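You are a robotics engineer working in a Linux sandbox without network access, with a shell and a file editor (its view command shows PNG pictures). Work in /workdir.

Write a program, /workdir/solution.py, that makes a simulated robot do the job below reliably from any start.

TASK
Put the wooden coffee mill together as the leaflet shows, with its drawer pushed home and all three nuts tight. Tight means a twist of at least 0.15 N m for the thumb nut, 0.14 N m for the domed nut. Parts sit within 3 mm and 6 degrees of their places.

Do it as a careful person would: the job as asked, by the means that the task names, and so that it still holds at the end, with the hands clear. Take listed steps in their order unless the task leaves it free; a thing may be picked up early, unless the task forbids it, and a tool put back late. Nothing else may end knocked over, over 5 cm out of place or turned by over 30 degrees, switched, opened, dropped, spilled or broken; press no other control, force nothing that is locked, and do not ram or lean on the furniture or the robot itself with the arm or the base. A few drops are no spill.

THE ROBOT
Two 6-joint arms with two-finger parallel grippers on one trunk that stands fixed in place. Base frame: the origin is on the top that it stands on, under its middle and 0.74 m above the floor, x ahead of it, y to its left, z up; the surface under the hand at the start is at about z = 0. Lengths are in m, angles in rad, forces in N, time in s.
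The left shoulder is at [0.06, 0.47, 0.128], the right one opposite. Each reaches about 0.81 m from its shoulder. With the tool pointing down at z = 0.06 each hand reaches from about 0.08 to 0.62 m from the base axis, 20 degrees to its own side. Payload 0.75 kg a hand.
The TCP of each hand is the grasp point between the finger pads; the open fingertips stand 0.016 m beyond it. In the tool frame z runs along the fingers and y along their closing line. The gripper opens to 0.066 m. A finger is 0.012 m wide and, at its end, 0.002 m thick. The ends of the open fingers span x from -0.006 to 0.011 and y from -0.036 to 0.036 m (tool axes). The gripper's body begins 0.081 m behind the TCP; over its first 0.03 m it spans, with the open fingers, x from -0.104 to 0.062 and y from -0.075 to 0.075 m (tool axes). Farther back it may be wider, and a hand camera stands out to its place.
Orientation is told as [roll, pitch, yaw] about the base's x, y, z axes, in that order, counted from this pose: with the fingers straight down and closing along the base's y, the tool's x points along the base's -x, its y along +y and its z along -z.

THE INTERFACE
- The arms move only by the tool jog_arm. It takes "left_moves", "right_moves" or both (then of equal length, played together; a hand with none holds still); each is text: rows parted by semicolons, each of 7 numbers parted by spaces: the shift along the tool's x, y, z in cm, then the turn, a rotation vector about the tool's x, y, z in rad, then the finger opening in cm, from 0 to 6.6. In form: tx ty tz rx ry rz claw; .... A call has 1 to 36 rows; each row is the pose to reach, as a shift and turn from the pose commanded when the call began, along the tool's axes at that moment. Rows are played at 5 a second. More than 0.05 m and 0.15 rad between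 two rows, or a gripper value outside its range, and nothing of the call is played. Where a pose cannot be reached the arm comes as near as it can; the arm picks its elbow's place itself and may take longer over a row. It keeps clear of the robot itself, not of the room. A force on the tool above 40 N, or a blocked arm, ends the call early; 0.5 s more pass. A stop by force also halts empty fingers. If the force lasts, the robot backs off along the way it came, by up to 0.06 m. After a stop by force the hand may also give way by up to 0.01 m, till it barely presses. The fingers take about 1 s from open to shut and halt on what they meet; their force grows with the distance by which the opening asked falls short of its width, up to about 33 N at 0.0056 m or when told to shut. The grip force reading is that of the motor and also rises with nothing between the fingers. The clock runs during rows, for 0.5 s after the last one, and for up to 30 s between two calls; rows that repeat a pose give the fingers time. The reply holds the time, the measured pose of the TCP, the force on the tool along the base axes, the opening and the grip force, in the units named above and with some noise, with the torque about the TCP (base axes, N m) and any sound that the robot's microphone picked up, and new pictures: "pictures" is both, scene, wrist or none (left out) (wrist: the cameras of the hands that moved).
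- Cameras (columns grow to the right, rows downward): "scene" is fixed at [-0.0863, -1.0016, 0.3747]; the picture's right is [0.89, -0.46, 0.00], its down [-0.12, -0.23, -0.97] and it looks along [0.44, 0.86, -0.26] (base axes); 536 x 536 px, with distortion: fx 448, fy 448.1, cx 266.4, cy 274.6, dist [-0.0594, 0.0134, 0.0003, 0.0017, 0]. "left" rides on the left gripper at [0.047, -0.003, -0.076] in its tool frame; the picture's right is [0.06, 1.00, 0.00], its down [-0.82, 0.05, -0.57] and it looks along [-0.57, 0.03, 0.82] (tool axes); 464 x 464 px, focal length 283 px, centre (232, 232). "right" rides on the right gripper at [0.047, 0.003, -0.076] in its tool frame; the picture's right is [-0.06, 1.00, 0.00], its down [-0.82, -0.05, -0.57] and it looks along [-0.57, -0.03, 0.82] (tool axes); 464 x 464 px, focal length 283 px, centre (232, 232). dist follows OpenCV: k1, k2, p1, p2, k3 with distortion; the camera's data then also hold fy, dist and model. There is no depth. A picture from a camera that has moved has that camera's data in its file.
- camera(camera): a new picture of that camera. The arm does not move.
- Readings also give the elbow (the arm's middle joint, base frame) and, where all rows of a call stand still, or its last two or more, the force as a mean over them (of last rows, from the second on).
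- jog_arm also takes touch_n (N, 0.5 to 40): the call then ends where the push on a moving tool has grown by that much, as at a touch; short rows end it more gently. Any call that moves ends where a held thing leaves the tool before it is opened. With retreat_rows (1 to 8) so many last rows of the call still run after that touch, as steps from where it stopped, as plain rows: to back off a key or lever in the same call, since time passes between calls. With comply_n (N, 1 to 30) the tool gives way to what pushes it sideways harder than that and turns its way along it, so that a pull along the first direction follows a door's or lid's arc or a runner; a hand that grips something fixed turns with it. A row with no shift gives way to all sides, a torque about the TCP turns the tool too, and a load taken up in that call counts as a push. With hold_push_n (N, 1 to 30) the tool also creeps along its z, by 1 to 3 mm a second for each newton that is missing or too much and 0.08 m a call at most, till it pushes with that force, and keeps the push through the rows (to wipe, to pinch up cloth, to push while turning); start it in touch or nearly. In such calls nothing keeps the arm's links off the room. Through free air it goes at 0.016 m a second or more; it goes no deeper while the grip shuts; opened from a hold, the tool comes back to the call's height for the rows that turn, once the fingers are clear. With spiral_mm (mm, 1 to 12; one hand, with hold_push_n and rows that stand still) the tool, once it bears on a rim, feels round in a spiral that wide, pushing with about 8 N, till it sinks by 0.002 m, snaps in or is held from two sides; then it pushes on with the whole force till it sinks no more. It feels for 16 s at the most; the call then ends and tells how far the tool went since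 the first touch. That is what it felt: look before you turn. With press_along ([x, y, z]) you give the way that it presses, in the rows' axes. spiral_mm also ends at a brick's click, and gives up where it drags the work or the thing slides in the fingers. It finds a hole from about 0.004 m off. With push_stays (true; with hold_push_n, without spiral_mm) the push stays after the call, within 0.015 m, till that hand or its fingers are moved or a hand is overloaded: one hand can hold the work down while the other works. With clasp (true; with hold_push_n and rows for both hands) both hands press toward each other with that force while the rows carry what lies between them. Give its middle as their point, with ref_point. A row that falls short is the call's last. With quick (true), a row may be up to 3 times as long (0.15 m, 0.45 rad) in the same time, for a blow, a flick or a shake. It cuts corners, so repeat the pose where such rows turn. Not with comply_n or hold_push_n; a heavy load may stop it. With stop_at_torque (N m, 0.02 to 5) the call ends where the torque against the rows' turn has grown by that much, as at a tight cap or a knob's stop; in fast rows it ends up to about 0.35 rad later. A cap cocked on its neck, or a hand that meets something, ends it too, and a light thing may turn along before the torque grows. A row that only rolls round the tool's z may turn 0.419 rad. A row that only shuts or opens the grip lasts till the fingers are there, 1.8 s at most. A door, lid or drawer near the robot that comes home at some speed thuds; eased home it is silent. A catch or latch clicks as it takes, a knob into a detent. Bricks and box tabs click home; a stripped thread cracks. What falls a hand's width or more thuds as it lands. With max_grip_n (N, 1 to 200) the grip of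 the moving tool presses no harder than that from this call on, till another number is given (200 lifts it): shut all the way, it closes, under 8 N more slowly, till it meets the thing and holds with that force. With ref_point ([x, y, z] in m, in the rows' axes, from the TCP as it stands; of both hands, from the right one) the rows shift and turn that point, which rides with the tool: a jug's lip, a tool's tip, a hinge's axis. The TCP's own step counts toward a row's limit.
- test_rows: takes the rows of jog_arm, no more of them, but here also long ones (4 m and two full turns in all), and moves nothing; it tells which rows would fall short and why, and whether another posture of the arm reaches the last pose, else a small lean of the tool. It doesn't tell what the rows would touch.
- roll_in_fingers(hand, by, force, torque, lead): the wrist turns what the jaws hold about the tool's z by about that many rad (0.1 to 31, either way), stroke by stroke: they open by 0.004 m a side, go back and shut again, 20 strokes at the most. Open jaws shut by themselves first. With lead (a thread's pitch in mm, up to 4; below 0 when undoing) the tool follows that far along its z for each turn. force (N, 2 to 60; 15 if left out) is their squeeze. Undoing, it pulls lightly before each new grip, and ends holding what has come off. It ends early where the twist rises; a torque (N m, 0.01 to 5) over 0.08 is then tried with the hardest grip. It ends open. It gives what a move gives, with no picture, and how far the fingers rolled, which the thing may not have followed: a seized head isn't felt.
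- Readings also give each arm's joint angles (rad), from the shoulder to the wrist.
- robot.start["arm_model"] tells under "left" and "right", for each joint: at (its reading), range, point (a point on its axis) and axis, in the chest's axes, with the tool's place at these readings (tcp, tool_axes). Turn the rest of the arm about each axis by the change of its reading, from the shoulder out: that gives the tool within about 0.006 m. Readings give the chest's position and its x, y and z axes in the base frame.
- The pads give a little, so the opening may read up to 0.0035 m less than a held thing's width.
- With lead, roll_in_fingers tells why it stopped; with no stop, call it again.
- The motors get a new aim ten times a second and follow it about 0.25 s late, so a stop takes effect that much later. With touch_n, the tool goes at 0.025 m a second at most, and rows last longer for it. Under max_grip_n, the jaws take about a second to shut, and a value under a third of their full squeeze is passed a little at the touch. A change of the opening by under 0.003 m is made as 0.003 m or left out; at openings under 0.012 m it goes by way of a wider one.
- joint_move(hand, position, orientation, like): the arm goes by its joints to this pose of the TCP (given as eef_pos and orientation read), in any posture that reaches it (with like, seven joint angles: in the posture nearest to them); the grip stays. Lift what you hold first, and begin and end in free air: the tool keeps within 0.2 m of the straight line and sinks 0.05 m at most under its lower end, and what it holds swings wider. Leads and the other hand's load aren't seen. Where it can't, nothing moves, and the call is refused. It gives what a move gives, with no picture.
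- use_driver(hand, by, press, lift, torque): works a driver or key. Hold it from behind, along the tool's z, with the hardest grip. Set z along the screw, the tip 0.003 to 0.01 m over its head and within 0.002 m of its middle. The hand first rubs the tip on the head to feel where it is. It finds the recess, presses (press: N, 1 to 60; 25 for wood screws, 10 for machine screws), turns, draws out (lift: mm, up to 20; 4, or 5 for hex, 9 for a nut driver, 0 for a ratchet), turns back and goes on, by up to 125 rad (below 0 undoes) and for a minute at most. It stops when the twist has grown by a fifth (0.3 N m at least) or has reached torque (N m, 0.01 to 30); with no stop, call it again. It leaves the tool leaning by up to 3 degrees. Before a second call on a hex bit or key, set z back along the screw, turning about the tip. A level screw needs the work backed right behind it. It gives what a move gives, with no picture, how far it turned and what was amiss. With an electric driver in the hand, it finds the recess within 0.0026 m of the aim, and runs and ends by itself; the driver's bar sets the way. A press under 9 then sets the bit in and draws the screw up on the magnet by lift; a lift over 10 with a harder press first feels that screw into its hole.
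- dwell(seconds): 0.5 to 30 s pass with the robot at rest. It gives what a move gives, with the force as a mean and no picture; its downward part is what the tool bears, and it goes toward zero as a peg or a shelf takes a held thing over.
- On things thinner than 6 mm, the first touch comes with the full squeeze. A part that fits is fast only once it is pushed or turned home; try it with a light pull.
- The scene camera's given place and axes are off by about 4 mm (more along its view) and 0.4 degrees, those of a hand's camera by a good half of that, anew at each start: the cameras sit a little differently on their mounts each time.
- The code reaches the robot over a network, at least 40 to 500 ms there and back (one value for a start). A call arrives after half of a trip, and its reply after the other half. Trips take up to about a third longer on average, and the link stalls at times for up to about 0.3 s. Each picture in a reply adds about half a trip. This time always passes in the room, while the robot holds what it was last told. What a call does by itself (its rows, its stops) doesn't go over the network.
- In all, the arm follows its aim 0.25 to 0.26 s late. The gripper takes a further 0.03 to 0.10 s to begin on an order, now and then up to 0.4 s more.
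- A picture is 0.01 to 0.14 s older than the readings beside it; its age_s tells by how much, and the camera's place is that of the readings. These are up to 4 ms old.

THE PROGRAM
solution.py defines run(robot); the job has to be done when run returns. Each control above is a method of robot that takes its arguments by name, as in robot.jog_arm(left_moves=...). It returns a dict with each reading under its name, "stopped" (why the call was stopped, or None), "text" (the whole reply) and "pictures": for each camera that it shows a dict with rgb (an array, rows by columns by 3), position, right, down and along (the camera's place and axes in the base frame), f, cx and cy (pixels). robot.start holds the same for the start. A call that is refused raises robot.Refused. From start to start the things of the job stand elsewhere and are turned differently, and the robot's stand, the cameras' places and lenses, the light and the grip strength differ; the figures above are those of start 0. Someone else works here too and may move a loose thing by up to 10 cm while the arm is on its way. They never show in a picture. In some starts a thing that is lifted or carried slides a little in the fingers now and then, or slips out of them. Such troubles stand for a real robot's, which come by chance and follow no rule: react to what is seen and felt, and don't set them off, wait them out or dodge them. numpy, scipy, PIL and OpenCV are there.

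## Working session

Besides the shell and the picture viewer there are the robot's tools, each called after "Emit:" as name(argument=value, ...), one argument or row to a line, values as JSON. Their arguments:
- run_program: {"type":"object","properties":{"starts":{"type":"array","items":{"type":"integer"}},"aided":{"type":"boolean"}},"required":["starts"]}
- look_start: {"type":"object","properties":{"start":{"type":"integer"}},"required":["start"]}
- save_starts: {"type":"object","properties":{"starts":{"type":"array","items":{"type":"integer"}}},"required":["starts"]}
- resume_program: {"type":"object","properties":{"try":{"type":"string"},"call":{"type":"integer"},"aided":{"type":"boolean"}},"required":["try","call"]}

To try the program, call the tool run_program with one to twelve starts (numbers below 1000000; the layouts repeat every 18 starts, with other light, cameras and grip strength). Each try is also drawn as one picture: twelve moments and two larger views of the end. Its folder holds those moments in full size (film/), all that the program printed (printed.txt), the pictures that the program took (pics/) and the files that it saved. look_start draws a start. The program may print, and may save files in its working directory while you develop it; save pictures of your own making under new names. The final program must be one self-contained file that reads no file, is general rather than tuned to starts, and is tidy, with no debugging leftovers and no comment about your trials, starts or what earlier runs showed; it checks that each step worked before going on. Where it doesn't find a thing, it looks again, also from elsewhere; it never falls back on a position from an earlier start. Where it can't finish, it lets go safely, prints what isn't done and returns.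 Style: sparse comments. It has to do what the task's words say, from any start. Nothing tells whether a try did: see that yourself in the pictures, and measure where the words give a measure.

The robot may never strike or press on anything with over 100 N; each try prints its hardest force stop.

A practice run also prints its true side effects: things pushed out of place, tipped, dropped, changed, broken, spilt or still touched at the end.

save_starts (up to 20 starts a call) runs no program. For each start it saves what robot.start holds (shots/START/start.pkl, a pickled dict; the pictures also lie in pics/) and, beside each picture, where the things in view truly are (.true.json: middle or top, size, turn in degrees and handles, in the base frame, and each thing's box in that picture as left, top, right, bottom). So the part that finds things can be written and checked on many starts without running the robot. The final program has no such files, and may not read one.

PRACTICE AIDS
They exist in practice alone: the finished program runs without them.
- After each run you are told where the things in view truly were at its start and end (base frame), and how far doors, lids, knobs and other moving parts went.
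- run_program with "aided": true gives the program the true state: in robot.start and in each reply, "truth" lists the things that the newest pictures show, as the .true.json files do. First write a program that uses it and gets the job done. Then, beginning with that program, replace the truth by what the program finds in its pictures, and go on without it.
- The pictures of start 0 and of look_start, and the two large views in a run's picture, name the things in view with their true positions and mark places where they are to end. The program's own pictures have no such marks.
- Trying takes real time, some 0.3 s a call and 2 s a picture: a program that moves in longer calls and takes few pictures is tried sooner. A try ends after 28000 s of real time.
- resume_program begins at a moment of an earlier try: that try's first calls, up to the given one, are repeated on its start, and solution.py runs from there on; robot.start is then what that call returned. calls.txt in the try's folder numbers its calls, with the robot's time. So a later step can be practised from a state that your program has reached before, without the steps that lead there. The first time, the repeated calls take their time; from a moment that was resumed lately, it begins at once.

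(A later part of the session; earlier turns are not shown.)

View /workdir/v/a.png

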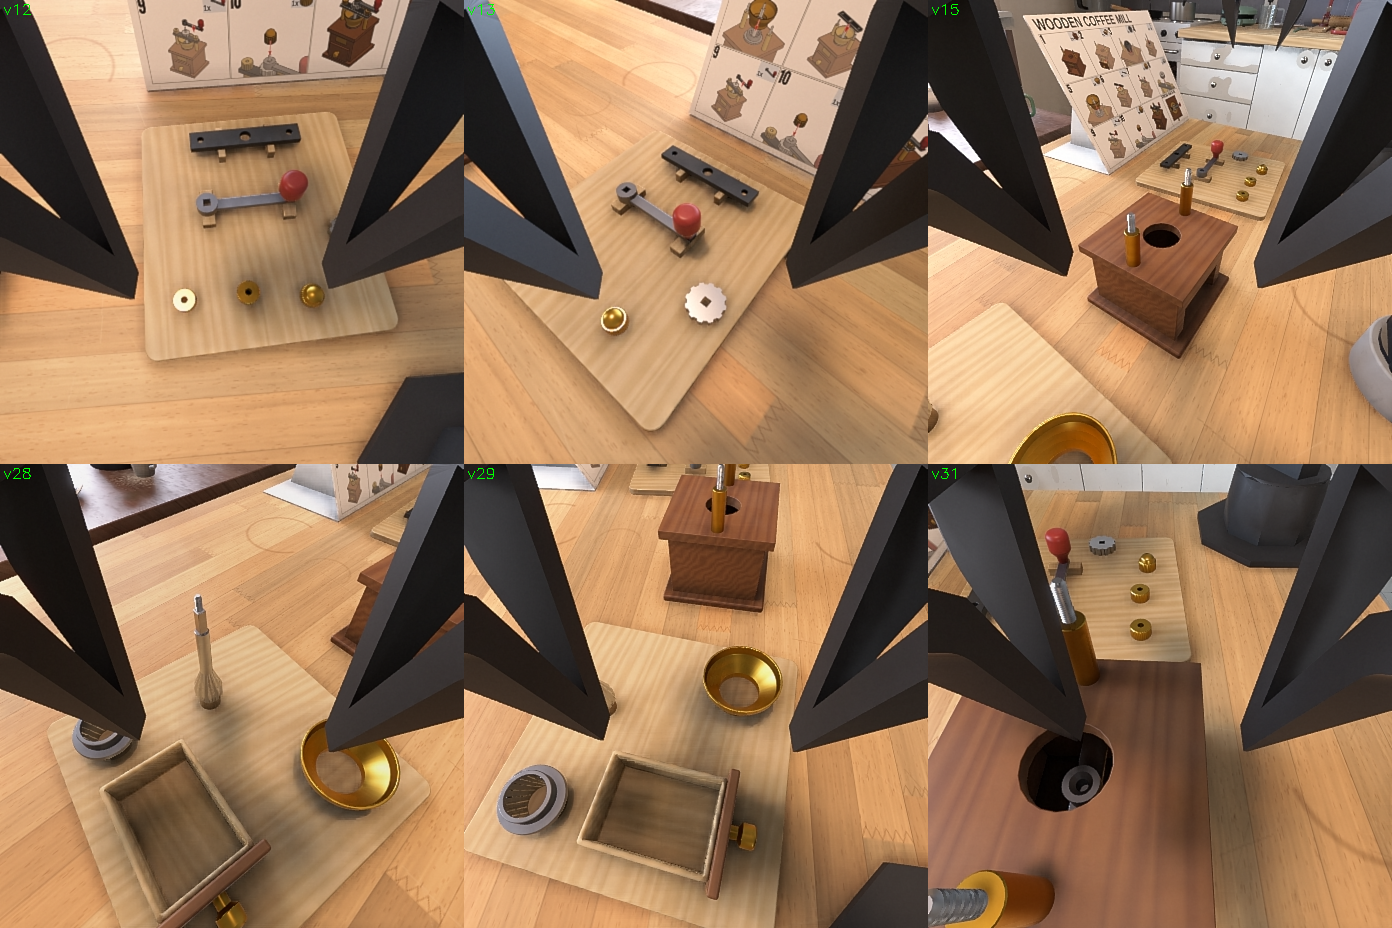

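```bash
cd /workdir; wc -l dev/*.py; cat dev/geo.py dev/vis.py
```

```text
   248 dev/arm.py
    46 dev/arm0.py
   193 dev/arm_v1.py
   186 dev/arm_v2.py
    35 dev/base0.py
   298 dev/cell.py
   298 dev/cell_v2.py
     8 dev/check.py
    70 dev/dbg.py
    66 dev/e1.py
    40 dev/e2.py
    71 dev/e3.py
    29 dev/e4.py
     9 dev/ed.py
    13 dev/f1.py
    21 dev/fin.py
    19 dev/g0.py
     6 dev/g1.py
    12 dev/g2.py
     8 dev/g3.py
    17 dev/g4.py
    19 dev/g5.py
    18 dev/g6.py
    73 dev/geo.py
     3 dev/h1.py
    16 dev/h2.py
     5 dev/h3.py
    14 dev/h4.py
    44 dev/h5.py
    14 dev/h6.py
   529 dev/job.py
   358 dev/job_v1.py
   501 dev/job_v2.py
    15 dev/k1.py
    22 dev/k2.py
    12 dev/k3.py
     9 dev/k4.py
    18 dev/k5.py
     8 dev/k6.py
    58 dev/kin.py
    16 dev/lay.py
    24 dev/m1.py
    16 dev/m2.py
    12 dev/m3.py
     5 dev/m4.py
     8 dev/m5.py
     3 dev/m6.py
    18 dev/mont.py
    10 dev/off.py
    13 dev/p1.py
    22 dev/p2.py
   223 dev/parts.py
    15 dev/parts0.py
   222 dev/parts_v2.py
    10 dev/r1.py
    15 dev/t1.py
    26 dev/t10.py
    16 dev/t11.py
    17 dev/t2.py
    22 dev/t3.py
     7 dev/t4.py
    35 dev/t5.py
    11 dev/t6.py
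    44 dev/t7.py
    21 dev/t8.py
    21 dev/t9.py
    97 dev/tools.py
     9 dev/tools2.py
    12 dev/u1.py
     4 dev/u2.py
    20 dev/u3.py
   285 dev/vis.py
  4708 total
import cv2
import numpy as np
from scipy.spatial.transform import Rotation as Rot

DOWN = np.diag([-1.0, 1.0, -1.0])


def rotation(v):
    return cv2.Rodrigues(np.asarray(v, float))[0]


def rotvec(R):
    return Rot.from_matrix(R).as_rotvec()


def pose(R=None, p=(0, 0, 0)):
    T = np.eye(4)
    if R is not None:
        T[:3, :3] = R
    T[:3, 3] = p
    return T


def shift(x=0.0, y=0.0, z=0.0):
    return pose(None, (x, y, z))


def spin(yaw, p=(0, 0, 0)):
    return pose(rotation((0, 0, yaw)), p)


def inv(T):
    return pose(T[:3, :3].T, -T[:3, :3].T @ T[:3, 3])


def apply(T, p):
    return np.asarray(p, float) @ T[:3, :3].T + T[:3, 3]


def difference(A, B):
    """Shift and turn, in the outer frame's axes, that take B to A."""
    return np.r_[A[:3, 3] - B[:3, 3], rotvec(A[:3, :3] @ B[:3, :3].T)]


def moved(T, d):
    return pose(rotation(d[3:]) @ T[:3, :3], T[:3, 3] + d[:3])


def yaw_of(T):
    return np.arctan2(T[1, 0] - T[0, 1], T[0, 0] + T[1, 1])


def tilt_of(T):
    return np.arccos(np.clip(T[2, 2], -1, 1))


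def wrap(a, period=2 * np.pi):
    return (a + period / 2) % period - period / 2


def norm(v):
    return float(np.linalg.norm(v))


def tool_pose(p, yaw=0.0, lean=0.0):
    """Fingers down, camera side facing along yaw, fingertips leaning forward by lean."""
    return pose(rotation((0, 0, yaw)) @ rotation((0, -lean, 0)) @ DOWN, p)


def read_pose(reply, hand):
    return pose(Rot.from_euler('xyz', reply[hand + '_orientation']).as_matrix() @ DOWN, reply[hand + '_eef_pos'])


class Shape:
    """A triangle mesh with the edges that can show in a picture."""

    def __init__(self, points, faces, wires=()):
        self.points, self.faces, self.wires = np.array(points, float), np.array(faces, int).reshape(-1, 3), list(wires)
        a, b, c = self.points[self.faces].transpose(1, 0, 2)
        normals = np.cross(b - a, c - a)
        self.normals = normals / np.maximum(np.linalg.norm(normals, axis=1, keepdims=True), 1e-15)
        sides = {}
        for k, face in enumerate(self.faces.tolist()):
            for i in range(3):
                sides.setdefault(tuple(sorted((face[i], face[i - 1]))), []).append(k)
        pairs = [(e, f) for e, f in sides.items() if len(f) == 2]
        self.ends = np.array([e for e, _ in pairs] + self.wires, int).reshape(-1, 2)
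        self.beside = np.array([f for _, f in pairs], int).reshape(-1, 2)
        self.crease = np.einsum('ij,ij->i', *self.normals[self.beside].transpose(1, 0, 2)) < 0.85

    def __add__(self, other):
        n = len(self.points)
        return Shape(np.vstack([self.points, other.points]), np.vstack([self.faces, other.faces + n]),
                     self.wires + [(i + n, j + n) for i, j in other.wires])

    def at(self, T):
        return Shape(apply(T, self.points), self.faces, self.wires)

    def outline(self, eye):
        front = np.einsum('ij,ij->i', self.normals, eye - self.points[self.faces[:, 0]]) > 0
        a, b = front[self.beside].T
        return self.ends[np.r_[(a != b) | (self.crease & a), np.ones(len(self.wires), bool)]], front


def loft(rings, closed=False):
    """Skin over rings of points that run counter-clockwise, from the lowest ring up."""
    m, n = len(rings), len(rings[0])
    faces = []
    for k in range(m if closed else m - 1):
        lo, hi = k * n, (k + 1) % m * n
        for i in range(n):
            j = (i + 1) % n
            faces += [(lo + i, lo + j, hi + j), (lo + i, hi + j, hi + i)]
    points = np.vstack(rings)
    if not closed:
        points = np.vstack([points, rings[0].mean(0), rings[-1].mean(0)])
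        for i in range(n):
            j = (i + 1) % n
            faces += [(m * n, j, i), (m * n + 1, (m - 1) * n + i, (m - 1) * n + j)]
    return Shape(points, faces)


def circle(r, z, x=0.0, y=0.0, n=36):
    a = np.arange(n) * 2 * np.pi / n
    return np.c_[x + r * np.cos(a), y + r * np.sin(a), np.full(n, z)] / 1000


def oblong(x0, x1, y0, y1, z):
    return np.array([(x0, y0, z), (x1, y0, z), (x1, y1, z), (x0, y1, z)]) / 1000


def lathe(profile, x=0.0, y=0.0, closed=False, n=36):
    return loft([circle(r, z, x, y, n) for r, z in profile], closed)


def block(x0, x1, y0, y1, z0, z1):
    return loft([oblong(x0, x1, y0, y1, z) for z in (z0, z1)])


def slab(x0, x1, y0, y1, z0, z1, edge, corner=None):
    """A block with rounded edges and corners."""
    corner = edge + 0.1 if corner is None else corner
    a = (np.arange(16) % 4 / 3 + np.arange(16) // 4) * np.pi / 2
    centres = np.repeat([(x1 - corner, y1 - corner), (x0 + corner, y1 - corner),
                         (x0 + corner, y0 + corner), (x1 - corner, y0 + corner)], 4, 0)
    b = np.radians([0, 30, 60, 90])
    levels = [(edge * (1 - np.sin(t)), z0 + edge * (1 - np.cos(t))) for t in b]
    levels += [(edge * (1 - np.cos(t)), z1 - edge * (1 - np.sin(t))) for t in b]
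    return loft([np.c_[centres + (corner - inset) * np.c_[np.cos(a), np.sin(a)], np.full(16, z)] / 1000
                 for inset, z in levels])


def wire(points, closed=True):
    n = len(points)
    return Shape(points, [], [(i, (i + 1) % n) for i in range(n if closed else n - 1)])


def hidden(points, scene):
    """Which points (camera frame) lie behind a face of the (shape, pose in the camera frame) pairs."""
    out = np.zeros(len(points), bool)
    rays = points.astype(np.float32)
    reach = 1 - 0.0007 / np.linalg.norm(points, axis=1)
    for shape, T in scene:
        a, b, c = apply(T, shape.points)[shape.faces].transpose(1, 0, 2)
        volume = np.einsum('ij,ij->i', a, np.cross(b, c))
        front = volume < 0
        a, b, c, volume = a[front], b[front], c[front], volume[front]
        u, v, w = (rays @ np.cross(p, q).T.astype(np.float32) for p, q in ((a, b), (b, c), (c, a)))
        i, j = np.nonzero((u <= 0) & (v <= 0) & (w <= 0))
        near = volume[j] > (u[i, j] + v[i, j] + w[i, j]) * reach[i]
        out[i[near]] = True
    return out


class View:
    """A hand camera's picture, with the camera's pose and the area that the fingers cover."""

    def __init__(self, picture, T):
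        self.rgb = np.asarray(picture['rgb'])
        self.image = cv2.GaussianBlur(self.rgb.astype(np.float32), (0, 0), 0.6)
        self.f, self.centre = picture['f'], np.array([picture['cx'], picture['cy']]) - 0.5
        self.T = T
        self.covered = np.zeros(self.rgb.shape[:2], np.uint8)
        self.maps = None

    def pixels(self, points):
        return self.f * points[..., :2] / np.maximum(points[..., 2:], 1e-3) + self.centre

    def project(self, points):
        return self.pixels(apply(inv(self.T), points))

    def on_plane(self, uv, z):
        uv = np.asarray(uv, float)
        rays = np.concatenate([(uv - self.centre) / self.f, np.ones(uv.shape[:-1] + (1,))], -1) @ self.T[:3, :3].T
        return self.T[:3, 3] + rays * ((z - self.T[2, 3]) / np.minimum(rays[..., 2:], -1e-3))

    def cover(self, areas, T):
        for points in areas:
            uv = np.clip(self.pixels(apply(T, points)), -3000, 3000)
            cv2.fillConvexPoly(self.covered, cv2.convexHull(np.round(uv).astype(np.int32)), 1)
        self.covered = cv2.dilate(self.covered, np.ones((7, 7), np.uint8))

    def edge_maps(self):
        """Edge strength in eight directions, spread by a few pixels."""
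        if self.maps is None:
            gx, gy = (cv2.Sobel(self.image, cv2.CV_32F, *d) / 8 for d in ((1, 0), (0, 1)))
            floor = 8 + 0.25 * self.image.mean(2)
            maps = []
            for a in np.arange(8) * np.pi / 8:
                across, along = (np.linalg.norm(gx * np.cos(b) + gy * np.sin(b), axis=2) for b in (a, a + np.pi / 2))
                g = np.maximum(across - along, 0) ** 2
                g = (g / (g + floor)).astype(np.float32)
                g = cv2.GaussianBlur(cv2.dilate(g, np.ones((3, 3))), (0, 0), 1.2) - 0.5 * cv2.GaussianBlur(g, (0, 0), 6)
                g[self.covered > 0] = 0.15
                maps.append(np.pad(g[1:-1, 1:-1], 1, constant_values=0.15))
            self.maps = np.array(maps)
        return self.maps

    def free(self, uv):
        h, w = self.covered.shape
        u, v = np.round(uv).astype(int).T
        inside = (u > 2) & (v > 2) & (u < w - 3) & (v < h - 3)
        return inside & (self.covered[np.clip(v, 0, h - 1), np.clip(u, 0, w - 1)] == 0)

    def samples(self, shape, T, others=(), spacing=3.0, everywhere=False):
        """Visible edge points of a shape: their two mesh points and the share between them."""
        M = inv(self.T) @ T
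        ends, _ = shape.outline(inv(M)[:3, 3])
        P = apply(M, shape.points)[ends]
        ahead = P[..., 2].min(1) > 0.02
        ends, P = ends[ahead], P[ahead]
        length = np.minimum(np.linalg.norm(np.diff(self.pixels(P), axis=1)[:, 0], axis=1), 1500)
        total = np.r_[0, np.cumsum(length)]
        s = np.arange(spacing / 2, total[-1], spacing)
        k = np.searchsorted(total, s, 'right') - 1
        t = (s - total[k]) / length[k]
        points = P[k, 0] + (P[k, 1] - P[k, 0]) * t[:, None]
        keep = np.nonzero(self.free(self.pixels(points)) | everywhere)[0]
        scene = [(shape, M)] + [(o, inv(self.T) @ To) for o, To in others]
        keep = keep[~hidden(points[keep], scene)]
        return ends[k[keep]], t[keep]

    def trace(self, points, ends, t):
        """World points, pixels and edge normals of samples."""
        a, b = points[ends].transpose(1, 0, 2)
        P = a + (b - a) * t[:, None]
        d = self.project(b) - self.project(a)
        d /= np.maximum(np.linalg.norm(d, axis=1, keepdims=True), 1e-9)
        return P, self.project(P), np.c_[-d[:, 1], d[:, 0]]

    def edges(self, uv, normals, reach):
        """Offsets and strengths of the colour edges along each normal."""
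        s = np.arange(-reach - 1.5, reach + 1.6, 0.5)
        line = uv[:, None] + normals[:, None] * s[None, :, None]
        along = np.c_[normals[:, 1], -normals[:, 0]][:, None]
        colour = sum(cv2.remap(self.image, (line + k * along).astype(np.float32), None, cv2.INTER_CUBIC,
                               borderMode=cv2.BORDER_REPLICATE) for k in (-1.3, 0, 1.3)) / 3
        step = colour[:, 2:] - colour[:, :-2]
        grey = step.mean(2, keepdims=True)
        g = np.sqrt(grey[..., 0] ** 2 + 3 * ((step - grey) ** 2).sum(2))
        left, mid, right = g[:, :-2], g[:, 1:-1], g[:, 2:]
        peak = (mid >= left) & (mid > right) & self.free(line[:, 2:-2].reshape(-1, 2)).reshape(mid.shape)
        offset = s[2:-2] + 0.25 * (left - right) / np.minimum(left + right - 2 * mid, -1e-6)
        floor = 8 + 0.25 * colour[:, 2:-2].mean(2)
        return offset, np.where(peak, mid ** 2 / (mid ** 2 + floor), 0)

    def jacobian(self, P, normals, pivot):
        """Pixel motion along the normals for a shift and a turn about pivot, in world axes."""
        C = apply(inv(self.T), P)
        g = np.c_[normals, -(normals * C[:, :2]).sum(1) / C[:, 2]] * (self.f / C[:, 2:]) @ self.T[:3, :3].T
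        return np.c_[g, np.cross(P - pivot, g)]


def pick_edges(offset, strength, predicted, sigma):
    r = offset - predicted[:, None]
    w = strength * np.exp(-0.5 * (r / sigma) ** 2)
    k = w.argmax(1)
    rows = np.arange(len(k))
    return offset[rows, k], w[rows, k]


class Fit:
    def __init__(self, T, score, count, covariance=None):
        self.T, self.score, self.count, self.covariance = T, score, count, covariance


def fit(views, shape, T, spread, others=(), reaches=(8, 4, 2.5), prior=None):
    """Lay a shape's edges on those of the pictures.

    spread: 6 x k matrix, the one-sigma shifts and turns (world axes, about T's origin) that the pose may take.
    """
    prior = T if prior is None else prior
    x = np.linalg.lstsq(spread, difference(T, prior), rcond=None)[0]
    H, score, count = np.eye(len(x)), 0.0, 0
    for reach in reaches:
        T = moved(prior, spread @ x)
        parts = []
        for view in views:
            P, uv, normals = view.trace(apply(T, shape.points), *view.samples(shape, T, others))
            if len(P):
                parts.append((*view.edges(uv, normals, reach), view.jacobian(P, normals, T[:3, 3]) @ spread))
        if not parts:
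            return Fit(T, 0.0, 0, spread @ spread.T)
        offset, strength, J = (np.vstack(p) for p in zip(*parts))
        dx = np.zeros(len(x))
        for sigma in np.geomspace(reach * 0.6, max(0.6, reach * 0.2), 7):
            target, w = pick_edges(offset, strength, J @ dx, sigma)
            w = w / (4 * sigma ** 2)
            H = (J.T * w) @ J + np.eye(len(x))
            dx = np.linalg.solve(H, (J.T * w) @ target - x)
        x = x + dx
        score, count = pick_edges(offset, strength, J @ dx, 0.8)[1].mean(), len(J)
    return Fit(moved(prior, spread @ x), score, count, spread @ np.linalg.inv(H) @ spread.T)


def freedom(T, shifts, turns):
    """Spread along the axes of T: shifts in mm, turns in degrees."""
    R = T[:3, :3]
    S = np.block([[R * np.array(shifts) / 1000, np.zeros((3, 3))], [np.zeros((3, 3)), R * np.radians(turns)]])
    return S[:, np.abs(S).max(0) > 0]


def search(views, shape, T, radius, turns=(0.0,), keep=4, detail=120):
    """The best places for a shape within radius of T and turned about the vertical, as (score, pose) pairs."""
    step = 2.5 * min(norm(T[:3, 3] - view.T[:3, 3]) / view.f for view in views)
    line = np.arange(-int(radius / step), int(radius / step) + 1) * step
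    grid = np.stack([*np.meshgrid(line, line), np.zeros((len(line),) * 2)], -1).reshape(-1, 3)
    found = []
    for turn in turns:
        Tt = moved(T, np.array([0, 0, 0, 0, 0, turn]))
        scores = np.zeros((len(line),) * 2, np.float32)
        for view in views:
            P, _, normals = view.trace(apply(Tt, shape.points), *view.samples(shape, Tt, everywhere=True))
            if len(P) < 10:
                continue
            maps = view.edge_maps()
            some = np.linspace(0, len(P) - 1, min(len(P), detail)).astype(int)
            bins = np.round(np.arctan2(*normals[some].T[::-1]) * 8 / np.pi).astype(int) % 8
            points, offsets = apply(inv(view.T), P[some]).astype(np.float32), (grid @ view.T[:3, :3]).astype(np.float32)
            scale = np.float32(view.f) / np.maximum(points[:, 2] + offsets[:, 2:], np.float32(1e-3))
            u, v = (np.clip((points[:, k] + offsets[:, k:k + 1]) * scale + float(view.centre[k] + 0.5), 0, len(maps[0]) - 1).astype(int)
                    for k in (0, 1))
            seen = maps[bins, v, u].mean(1).reshape(len(line), -1)
            scores += seen if len(views) == 1 else 0.5 * (seen + cv2.dilate(seen, np.ones((3, 3))))
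        peaks = np.nonzero((scores == cv2.dilate(scores, np.ones((7, 7)))).ravel())[0]
        for k in peaks[np.argsort(-scores.ravel()[peaks])[:keep]]:
            found.append((scores.ravel()[k] / len(views), shift(*grid[k]) @ Tt))
    return sorted(found, key=lambda f: -f[0])[:keep]


def spread_of(covariance):
    values, vectors = np.linalg.eigh(covariance)
    return vectors * np.sqrt(np.maximum(values, 1e-14))


def about(spread, T, pivot):
    """A spread whose turns go about pivot, told about the origin of T."""
    return np.vstack([spread[:3] + np.cross(spread[3:].T, T[:3, 3] - pivot).T, spread[3:]])
```

```bash
cd /workdir; cat dev/parts.py dev/kin.py
```

```text
# Shapes are in mm, with the origin at the middle of the underside. The mill's drawer side is -y.
def prism(half_x, half_y, z0, z1, x=0.0, y=0.0, corner=0.0):
    return np.array([x, y, (z0 + z1) / 2, half_x, half_y, (z1 - z0) / 2, corner]) / 1000


def drum(r, z0, z1, x=0.0, y=0.0):
    return prism(r, r, z0, z1, x, y, r)


def distance(points, solid):
    d = np.abs(points - solid[:3]) - solid[3:6]
    flat = d[:, :2] + solid[6]
    flat = np.linalg.norm(np.maximum(flat, 0), axis=1) + np.minimum(flat.max(1), 0) - solid[6]
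    d = np.c_[flat, d[:, 2]]
    return np.linalg.norm(np.maximum(d, 0), axis=1) + np.minimum(d.max(1), 0)


def cloud(solids, step=0.008):
    """Points on the skins of solids."""
    points = []
    for s in solids:
        grid = np.stack(np.meshgrid(*[np.linspace(-h, h, int(2 * h / step) + 2) for h in s[3:6]]), -1).reshape(-1, 3)
        grid = grid[(np.abs(grid) > s[3:6] - 1e-6).any(1)]
        if s[6]:
            grid[:, :2] *= np.minimum(1, s[6] / np.maximum(np.linalg.norm(grid[:, :2], axis=1, keepdims=True), 1e-9))
        points.append(grid + s[:3])
    return np.vstack(points)


def pinch(x, y, z, yaw, lean=0.0):
    """Tool pose with the pads at x, y and the lowest corner of the fingertips at height z (mm)."""
    T = tool_pose((0, 0, 0), yaw, lean)
    pad, tips = apply(T, (2.5, 0, 11)), apply(T, [(9.7, 0, 15.7), (-1, 0, 15.7)])
    return shift(*np.array([x - pad[0], y - pad[1], z - tips[:, 2].min()]) / 1000) @ T


OPEN = 0.066
BOARD = 0.010
YAWS = np.radians(np.arange(0, 360, 15))
LEANS = np.radians([0, 10, 20, 30])
CAMERA_TILT = 0.607
HAND = cloud([prism(32.5, 75, -100, -67, -2.5), prism(16, 14, -100, -66, 46), prism(35, 23, -150, -95, -70),
              drum(32, -230, -100)], 0.011)


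def hand_points(width):
    s = np.r_[0, 4, 8:64:7]
    finger = [np.c_[x, v, 15.7 - s] for x, v in ((-1 - 0.364 * s, 0.1 * s), (-1 - 0.364 * s, 2 + 0.2 * s),
                                                 (9.7 - 0.4 * s, 0.1 * s), (9.7 + 0.2 * s, 2 + 0.44 * s))]
    finger = np.vstack([np.vstack(finger) / 1000, cloud([prism(28, 16, -67, -50, 4, 20)], 0.011)]) + (0, width / 2, 0)
    return np.vstack([HAND, finger, finger * (1, -1, 1)])


def finger_areas(width):
    """Convex sets of points, in the tool frame, that hold the fingers."""
    blade = [(9.7, -0.3, 15), (-0.9, -0.2, 15.2), (-25, 6.3, -51), (9.7, 2.5, 15), (23, 30, -48), (0, 30, -60)]
    root = [(31.7, 4.5, -50), (32.5, 25, -50), (32, 60, -52), (20, 6, -66), (20, 60, -66)]
    return [(np.array(p) + (0, width * 500, 0)) * (1, side, 1) / 1000 for p in (blade, root) for side in (1, -1)]


def finger_edges(width):
    lines = [[(9.69, -0.06, 15.67), (-1.04, -0.13, 15.54), (-23.1, 6.09, -45)], [(8.45, 1.23, 17), (16.89, 19.8, -25)],
             [(-14.34, 6.52, -48), (2.51, 1.79, -1.81), (5.39, 3.31, -17)]]
    return total(wire((np.array(line) + (0, width * 500, 0)) * (1, side, 1) / 1000, False)
                 for line in lines for side in (1, -1))


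def total(shapes):
    shapes = list(shapes)
    return sum(shapes[1:], shapes[0])


def square(half, z):
    return oblong(-half, half, -half, half, z)


class Part:
    """A piece of the mill. T is its pose, once seen, and seat its place in the frame of the box.

    mark is the detail that tells it from its look-alikes, period the turn that leaves it looking the same
    (0 if round), entries the heights over the seat where it first meets the mill.
    """
    name, shape, mark, solids = '', None, None, []
    hand, width, gap, rest, period = 'right', 0.0, 0.016, BOARD, 0.0
    seat, entries, thread, pitch, keyed = np.eye(4), (), 0.0, 0.001, False

    def __init__(self):
        self.T, self.mounted, self.tight = None, False, False
        self.points = cloud(self.solids)

    def turns(self, step):
        return np.arange(0, (self.period or step) - 1e-6, step)

    def seats(self):
        return [self.seat @ spin(a) for a in (np.arange(0, 6.28, self.period) if self.period else YAWS)]

    def overlaps(self, T, other, U):
        points = apply(inv(U) @ T, self.points)
        return min(distance(points, solid).min() for solid in other.solids) < -0.002


class Box(Part):
    name, width, rest, period = 'box', 0.042, 0.0, 2 * np.pi
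    shape = (slab(-66, 66, -67, 67, 0, 10, 2.7) + block(-54.8, 54.8, -54.8, 54.8, 10, 85)
             + block(-62.9, 62.9, -62.9, 62.9, 85, 95) + wire(circle(20.7, 95))
             + total(lathe([(6.9, 95), (6.9, 134), (2.9, 134), (2.9, 152), (2, 153)], x, n=24) for x in (-50, 50))
             + wire(np.array([(-37.1, -55, 10), (-37.1, -55, 48.2), (37.1, -55, 48.2), (37.1, -55, 10)]) / 1000, False))
    solids = [prism(66, 67, 0, 10), prism(55, 55, 10, 85), prism(63, 63, 85, 95),
              drum(7, 95, 134, -50), drum(7, 95, 134, 50), drum(3, 134, 153, -50), drum(3, 134, 153, 50)]

    def grasps(self):
        return [(pinch(0, y, 86.5, yaw), 0) for y in (-41.5, 41.5) for yaw in (0, np.pi)]


class Drawer(Part):
    name, hand, width, period = 'drawer', 'left', 0.004, 2 * np.pi
    mark = slab(-43, 43, -43, -35, 0, 43.5, 2.3) + lathe([(5, 0), (5, 7), (9, 10), (9, 18), (8.5, 19), (7.5, 19.5)], n=20).at(
        pose(rotation((np.pi / 2, 0, 0)), (0, -0.043, 0.0222)))
    shape = mark + loft([oblong(inset - 36, 36 - inset, inset - 35, 63 - inset, z) for inset, z in (
        (0, 0), (0, 34.4), (0.28, 35.45), (1.05, 36.22), (2.1, 36.5), (3.15, 36.22), (3.92, 35.45), (4.2, 34.4), (4.2, 4))])
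    solids = [prism(36, 50, 0, 36, y=13), prism(43, 4, 0, 44, y=-39), prism(9, 10, 13, 31, y=-53)]
    seat = shift(0, -0.020, 0.010)

    def grasps(self):
        return [(pinch(34 * side, -19, 20, np.pi / 2, 0.21), 0) for side in (1, -1)]


class Ring(Part):
    name, hand, width, gap = 'burr ring', 'left', 0.040, 0.009
    shape = lathe([(20, 0), (20, 20), (27.1, 20), (27.1, 24), (20, 24), (20, 34), (16.5, 34), (15, 0)], closed=True)
    solids = [drum(20, 0, 34), drum(27, 20, 24)]
    seat, entries = shift(z=0.075), (0.020,)

    def grasps(self):
        return [(pinch(0, 0, 25.5, yaw, lean), lean) for yaw in YAWS for lean in LEANS]


class Shaft(Part):
    name, hand, width, rest, period = 'burr shaft', 'left', 0.0112, 0.012, np.pi / 2
    mark = block(-3.2, 3.2, -3.2, 3.2, 95.4, 114.2)
    shape = (lathe([(4, 0), (4, 13), (13.2, 13), (13.9, 26), (5.75, 48.7), (5.75, 95.4)], n=24) + mark
             + lathe([(2.55, 114.2), (2.55, 125.5), (1.9, 126.2)], n=16))
    solids = [drum(4, 0, 13), drum(14, 13, 40), drum(5.6, 40, 126)]
    seat, entries = shift(z=0.054), (0.055, 0.043)

    def grasps(self):
        return [(pinch(0, 0, 68, yaw, lean), abs(lean - 0.2)) for yaw in YAWS for lean in LEANS]


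class Hopper(Part):
    name, hand, width = 'hopper', 'left', 0.002
    shape = (lathe([(26.8, 0), (26.8, 11), (37.1, 23.6), (38.6, 32.8), (36.9, 32.8), (35, 24), (21, 8.5), (21, 0)], closed=True)
             + wire(circle(35, 24)) + wire(circle(37.2, 23.6)))
    solids = [drum(27, 0, 15), drum(38.6, 15, 29)]
    seat, entries = shift(z=0.099), (0.081, 0.010)

    def grasps(self):
        return [(spin(yaw) @ pose(rotation((-0.19 * side, 0, 0)), (0, 0.0362 * side, 0.025)) @ pinch(0, 0, 0, 0, lean), lean)
                for yaw in YAWS for lean in LEANS for side in (1, -1)]


class Bridge(Part):
    name, width, rest, period = 'bridge', 0.022, 0.022, np.pi
    shape = (block(-61.3, 61.3, -11, 11, 0, 7) + wire(circle(6.3, 7))
             + total(wire(circle(3.65, 7, x, n=18)) for x in (-50, 50)))
    solids = [prism(61, 11, 0, 7)]
    seat, entries = shift(z=0.134), (0.046,)

    def grasps(self):
        return [(pinch(0, 0, -1.5, yaw, lean), lean) for yaw in (0, np.pi) for lean in LEANS[:2]]


class ThumbNut(Part):
    name, width = 'thumb nut', 0.022
    mark = wire(circle(3.25, 12, n=18))
    shape = lathe([(10.3, 0), (11, 0.8), (11, 11), (10, 12)]) + mark
    solids = [drum(11, 0, 12)]
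    entries, thread, shoulder, span = (0.012,), 0.006, 0.012, 0.018

    def __init__(self, x):
        super().__init__()
        self.seat = shift(x, 0, 0.141)

    def grasps(self):
        return [(tool_pose((0, 0, 0.0187), yaw), 0) for yaw in YAWS]


class Collar(Part):
    name, width, period = 'collar', 0.035, np.pi / 2
    angles = np.radians(20.5 + np.add.outer(np.arange(12) * 30, (-9.5, -5.5, 5.5, 9.5))).ravel()
    teeth = np.tile((16.65, 18.4, 18.4, 16.65), 12)[:, None] * np.c_[np.cos(angles), np.sin(angles), np.zeros(48)] / 1000
    mark = wire(square(3.85, 9))
    shape = loft([teeth, teeth + (0, 0, 0.009)]) + mark
    solids = [drum(18, 0, 9)]
    seat, entries, keyed = shift(z=0.1494), (0.0306,), True

    def grasps(self):
        return [(pinch(0, 0, 2.5, yaw), 0) for yaw in YAWS]


class Crank(Part):
    name, width, rest, period = 'crank', 0.022, 0.020, 2 * np.pi
    mark = lathe([(6, 5), (6, 10.8), (13, 20.4), (13, 34.6), (10.3, 39.8)], 85, n=24)
    shape = lathe([(11, 0), (11, 11)]) + wire(square(3.8, 11)) + block(9.5, 92, -6, 6, 0, 5) + mark
    solids = [drum(11, 0, 11), prism(42, 6, 0, 5, 50), drum(13, 5, 40, 85)]
    seat, entries, keyed = shift(z=0.1584), (0.0216,), True

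    def grasps(self):
        return [(pinch(0, 0, 2.5, yaw, lean), lean) for yaw in (0, np.pi) for lean in LEANS[:2]]


class DomedNut(Part):
    name, width = 'domed nut', 0.022
    mark = lathe([(9.2, 11), (8.6, 13.6), (6.9, 16.3), (4, 18.3), (1, 19)])
    shape = lathe([(11, 0), (11, 10), (10, 11)]) + mark
    solids = [drum(11, 0, 19)]
    seat, entries, thread, pitch = shift(z=0.1694), (0.0106,), 0.0045, 0.00075
    shoulder, span = 0.011, 0.0
    grasps = ThumbNut.grasps


class Chain:
    """Kinematics of one arm in the base frame, with the errors found by calibration."""
    USED = [0, 1, 3, 4, 5, 6]
    # One-sigma errors: joint offsets, give under gravity, shift and turn of the foot, and of the camera mount.
    SIGMA = np.r_[0.03, 0.02, 0.03, 0.06, 0.06, 0.06, 0, 0.002, 0.004, 0.02, 0.02, 0,
                  0.008, 0.008, 0.005, 0.006, 0.006, 0, [0.002] * 3, [0.004] * 3]

    def __init__(self, model, chest):
        self.q0 = np.array(model['at'])[self.USED]
        self.lo, self.hi = np.array(model['range'])[self.USED].T
        self.points = np.array(model['point'])[self.USED] + chest
        axes = np.array(model['axis'])[self.USED]
        self.axes = axes / np.linalg.norm(axes, axis=1, keepdims=True)
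        self.tool = pose(Rot.from_matrix(np.array(model['tool_axes']).T).as_matrix(), np.array(model['tcp']) + chest)
        self.shoulder = self.points[1]
        self.errors = np.zeros(len(self.SIGMA))

    def links(self, q):
        T, axes, points = np.eye(4), [], []
        for axis, point, angle in zip(self.axes, self.points, q - self.q0):
            axes.append(T[:3, :3] @ axis)
            points.append(apply(T, point))
            R = rotation(axis * angle)
            T = T @ pose(R, point - R @ point)
        return T @ self.tool, np.array(axes), np.array(points)

    def read(self, q):
        return self.links(q)[0]

    def gravity(self, q):
        T, axes, p = self.links(q)
        centres = np.array([0.3 * p[1] + 0.7 * p[2], *(p[2:5] + p[3:]) / 2, apply(T, (-0.01, 0, -0.1))])
        weights = np.outer([0.8, 0.35, 0.4, 0.12, 0.6], (0, 0, -9.81))
        return np.array([0] + [np.cross(centres[j - 1:] - p[j], weights[j - 1:]).sum(0) @ axes[j] for j in range(1, 6)])

    def true(self, q):
        e = self.errors
        T = self.read(q + e[:6] + e[6:12] * self.gravity(q))
        R = rotation(e[15:18])
        return pose(R, e[12:15] + self.shoulder - R @ self.shoulder) @ T

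    def jacobian(self, q, point):
        _, axes, points = self.links(q)
        return np.hstack([np.cross(axes, point - points), axes]).T

    def solve(self, goal, q, forward=None, margin=0.0):
        """Joint readings that put the tool at goal, and whether there are any."""
        forward = forward or self.true
        for _ in range(40):
            e = difference(goal, forward(q))
            if np.abs(e).max() < 1e-5:
                break
            J = self.jacobian(q, self.read(q)[:3, 3])
            dq = np.linalg.solve(J.T @ J + 1e-5 * np.eye(6), J.T @ e)
            q = np.clip(q + dq * min(1, 0.4 / np.abs(dq).max()), self.lo + margin, self.hi - margin)
        return q, np.abs(e).max() < 2e-4
```

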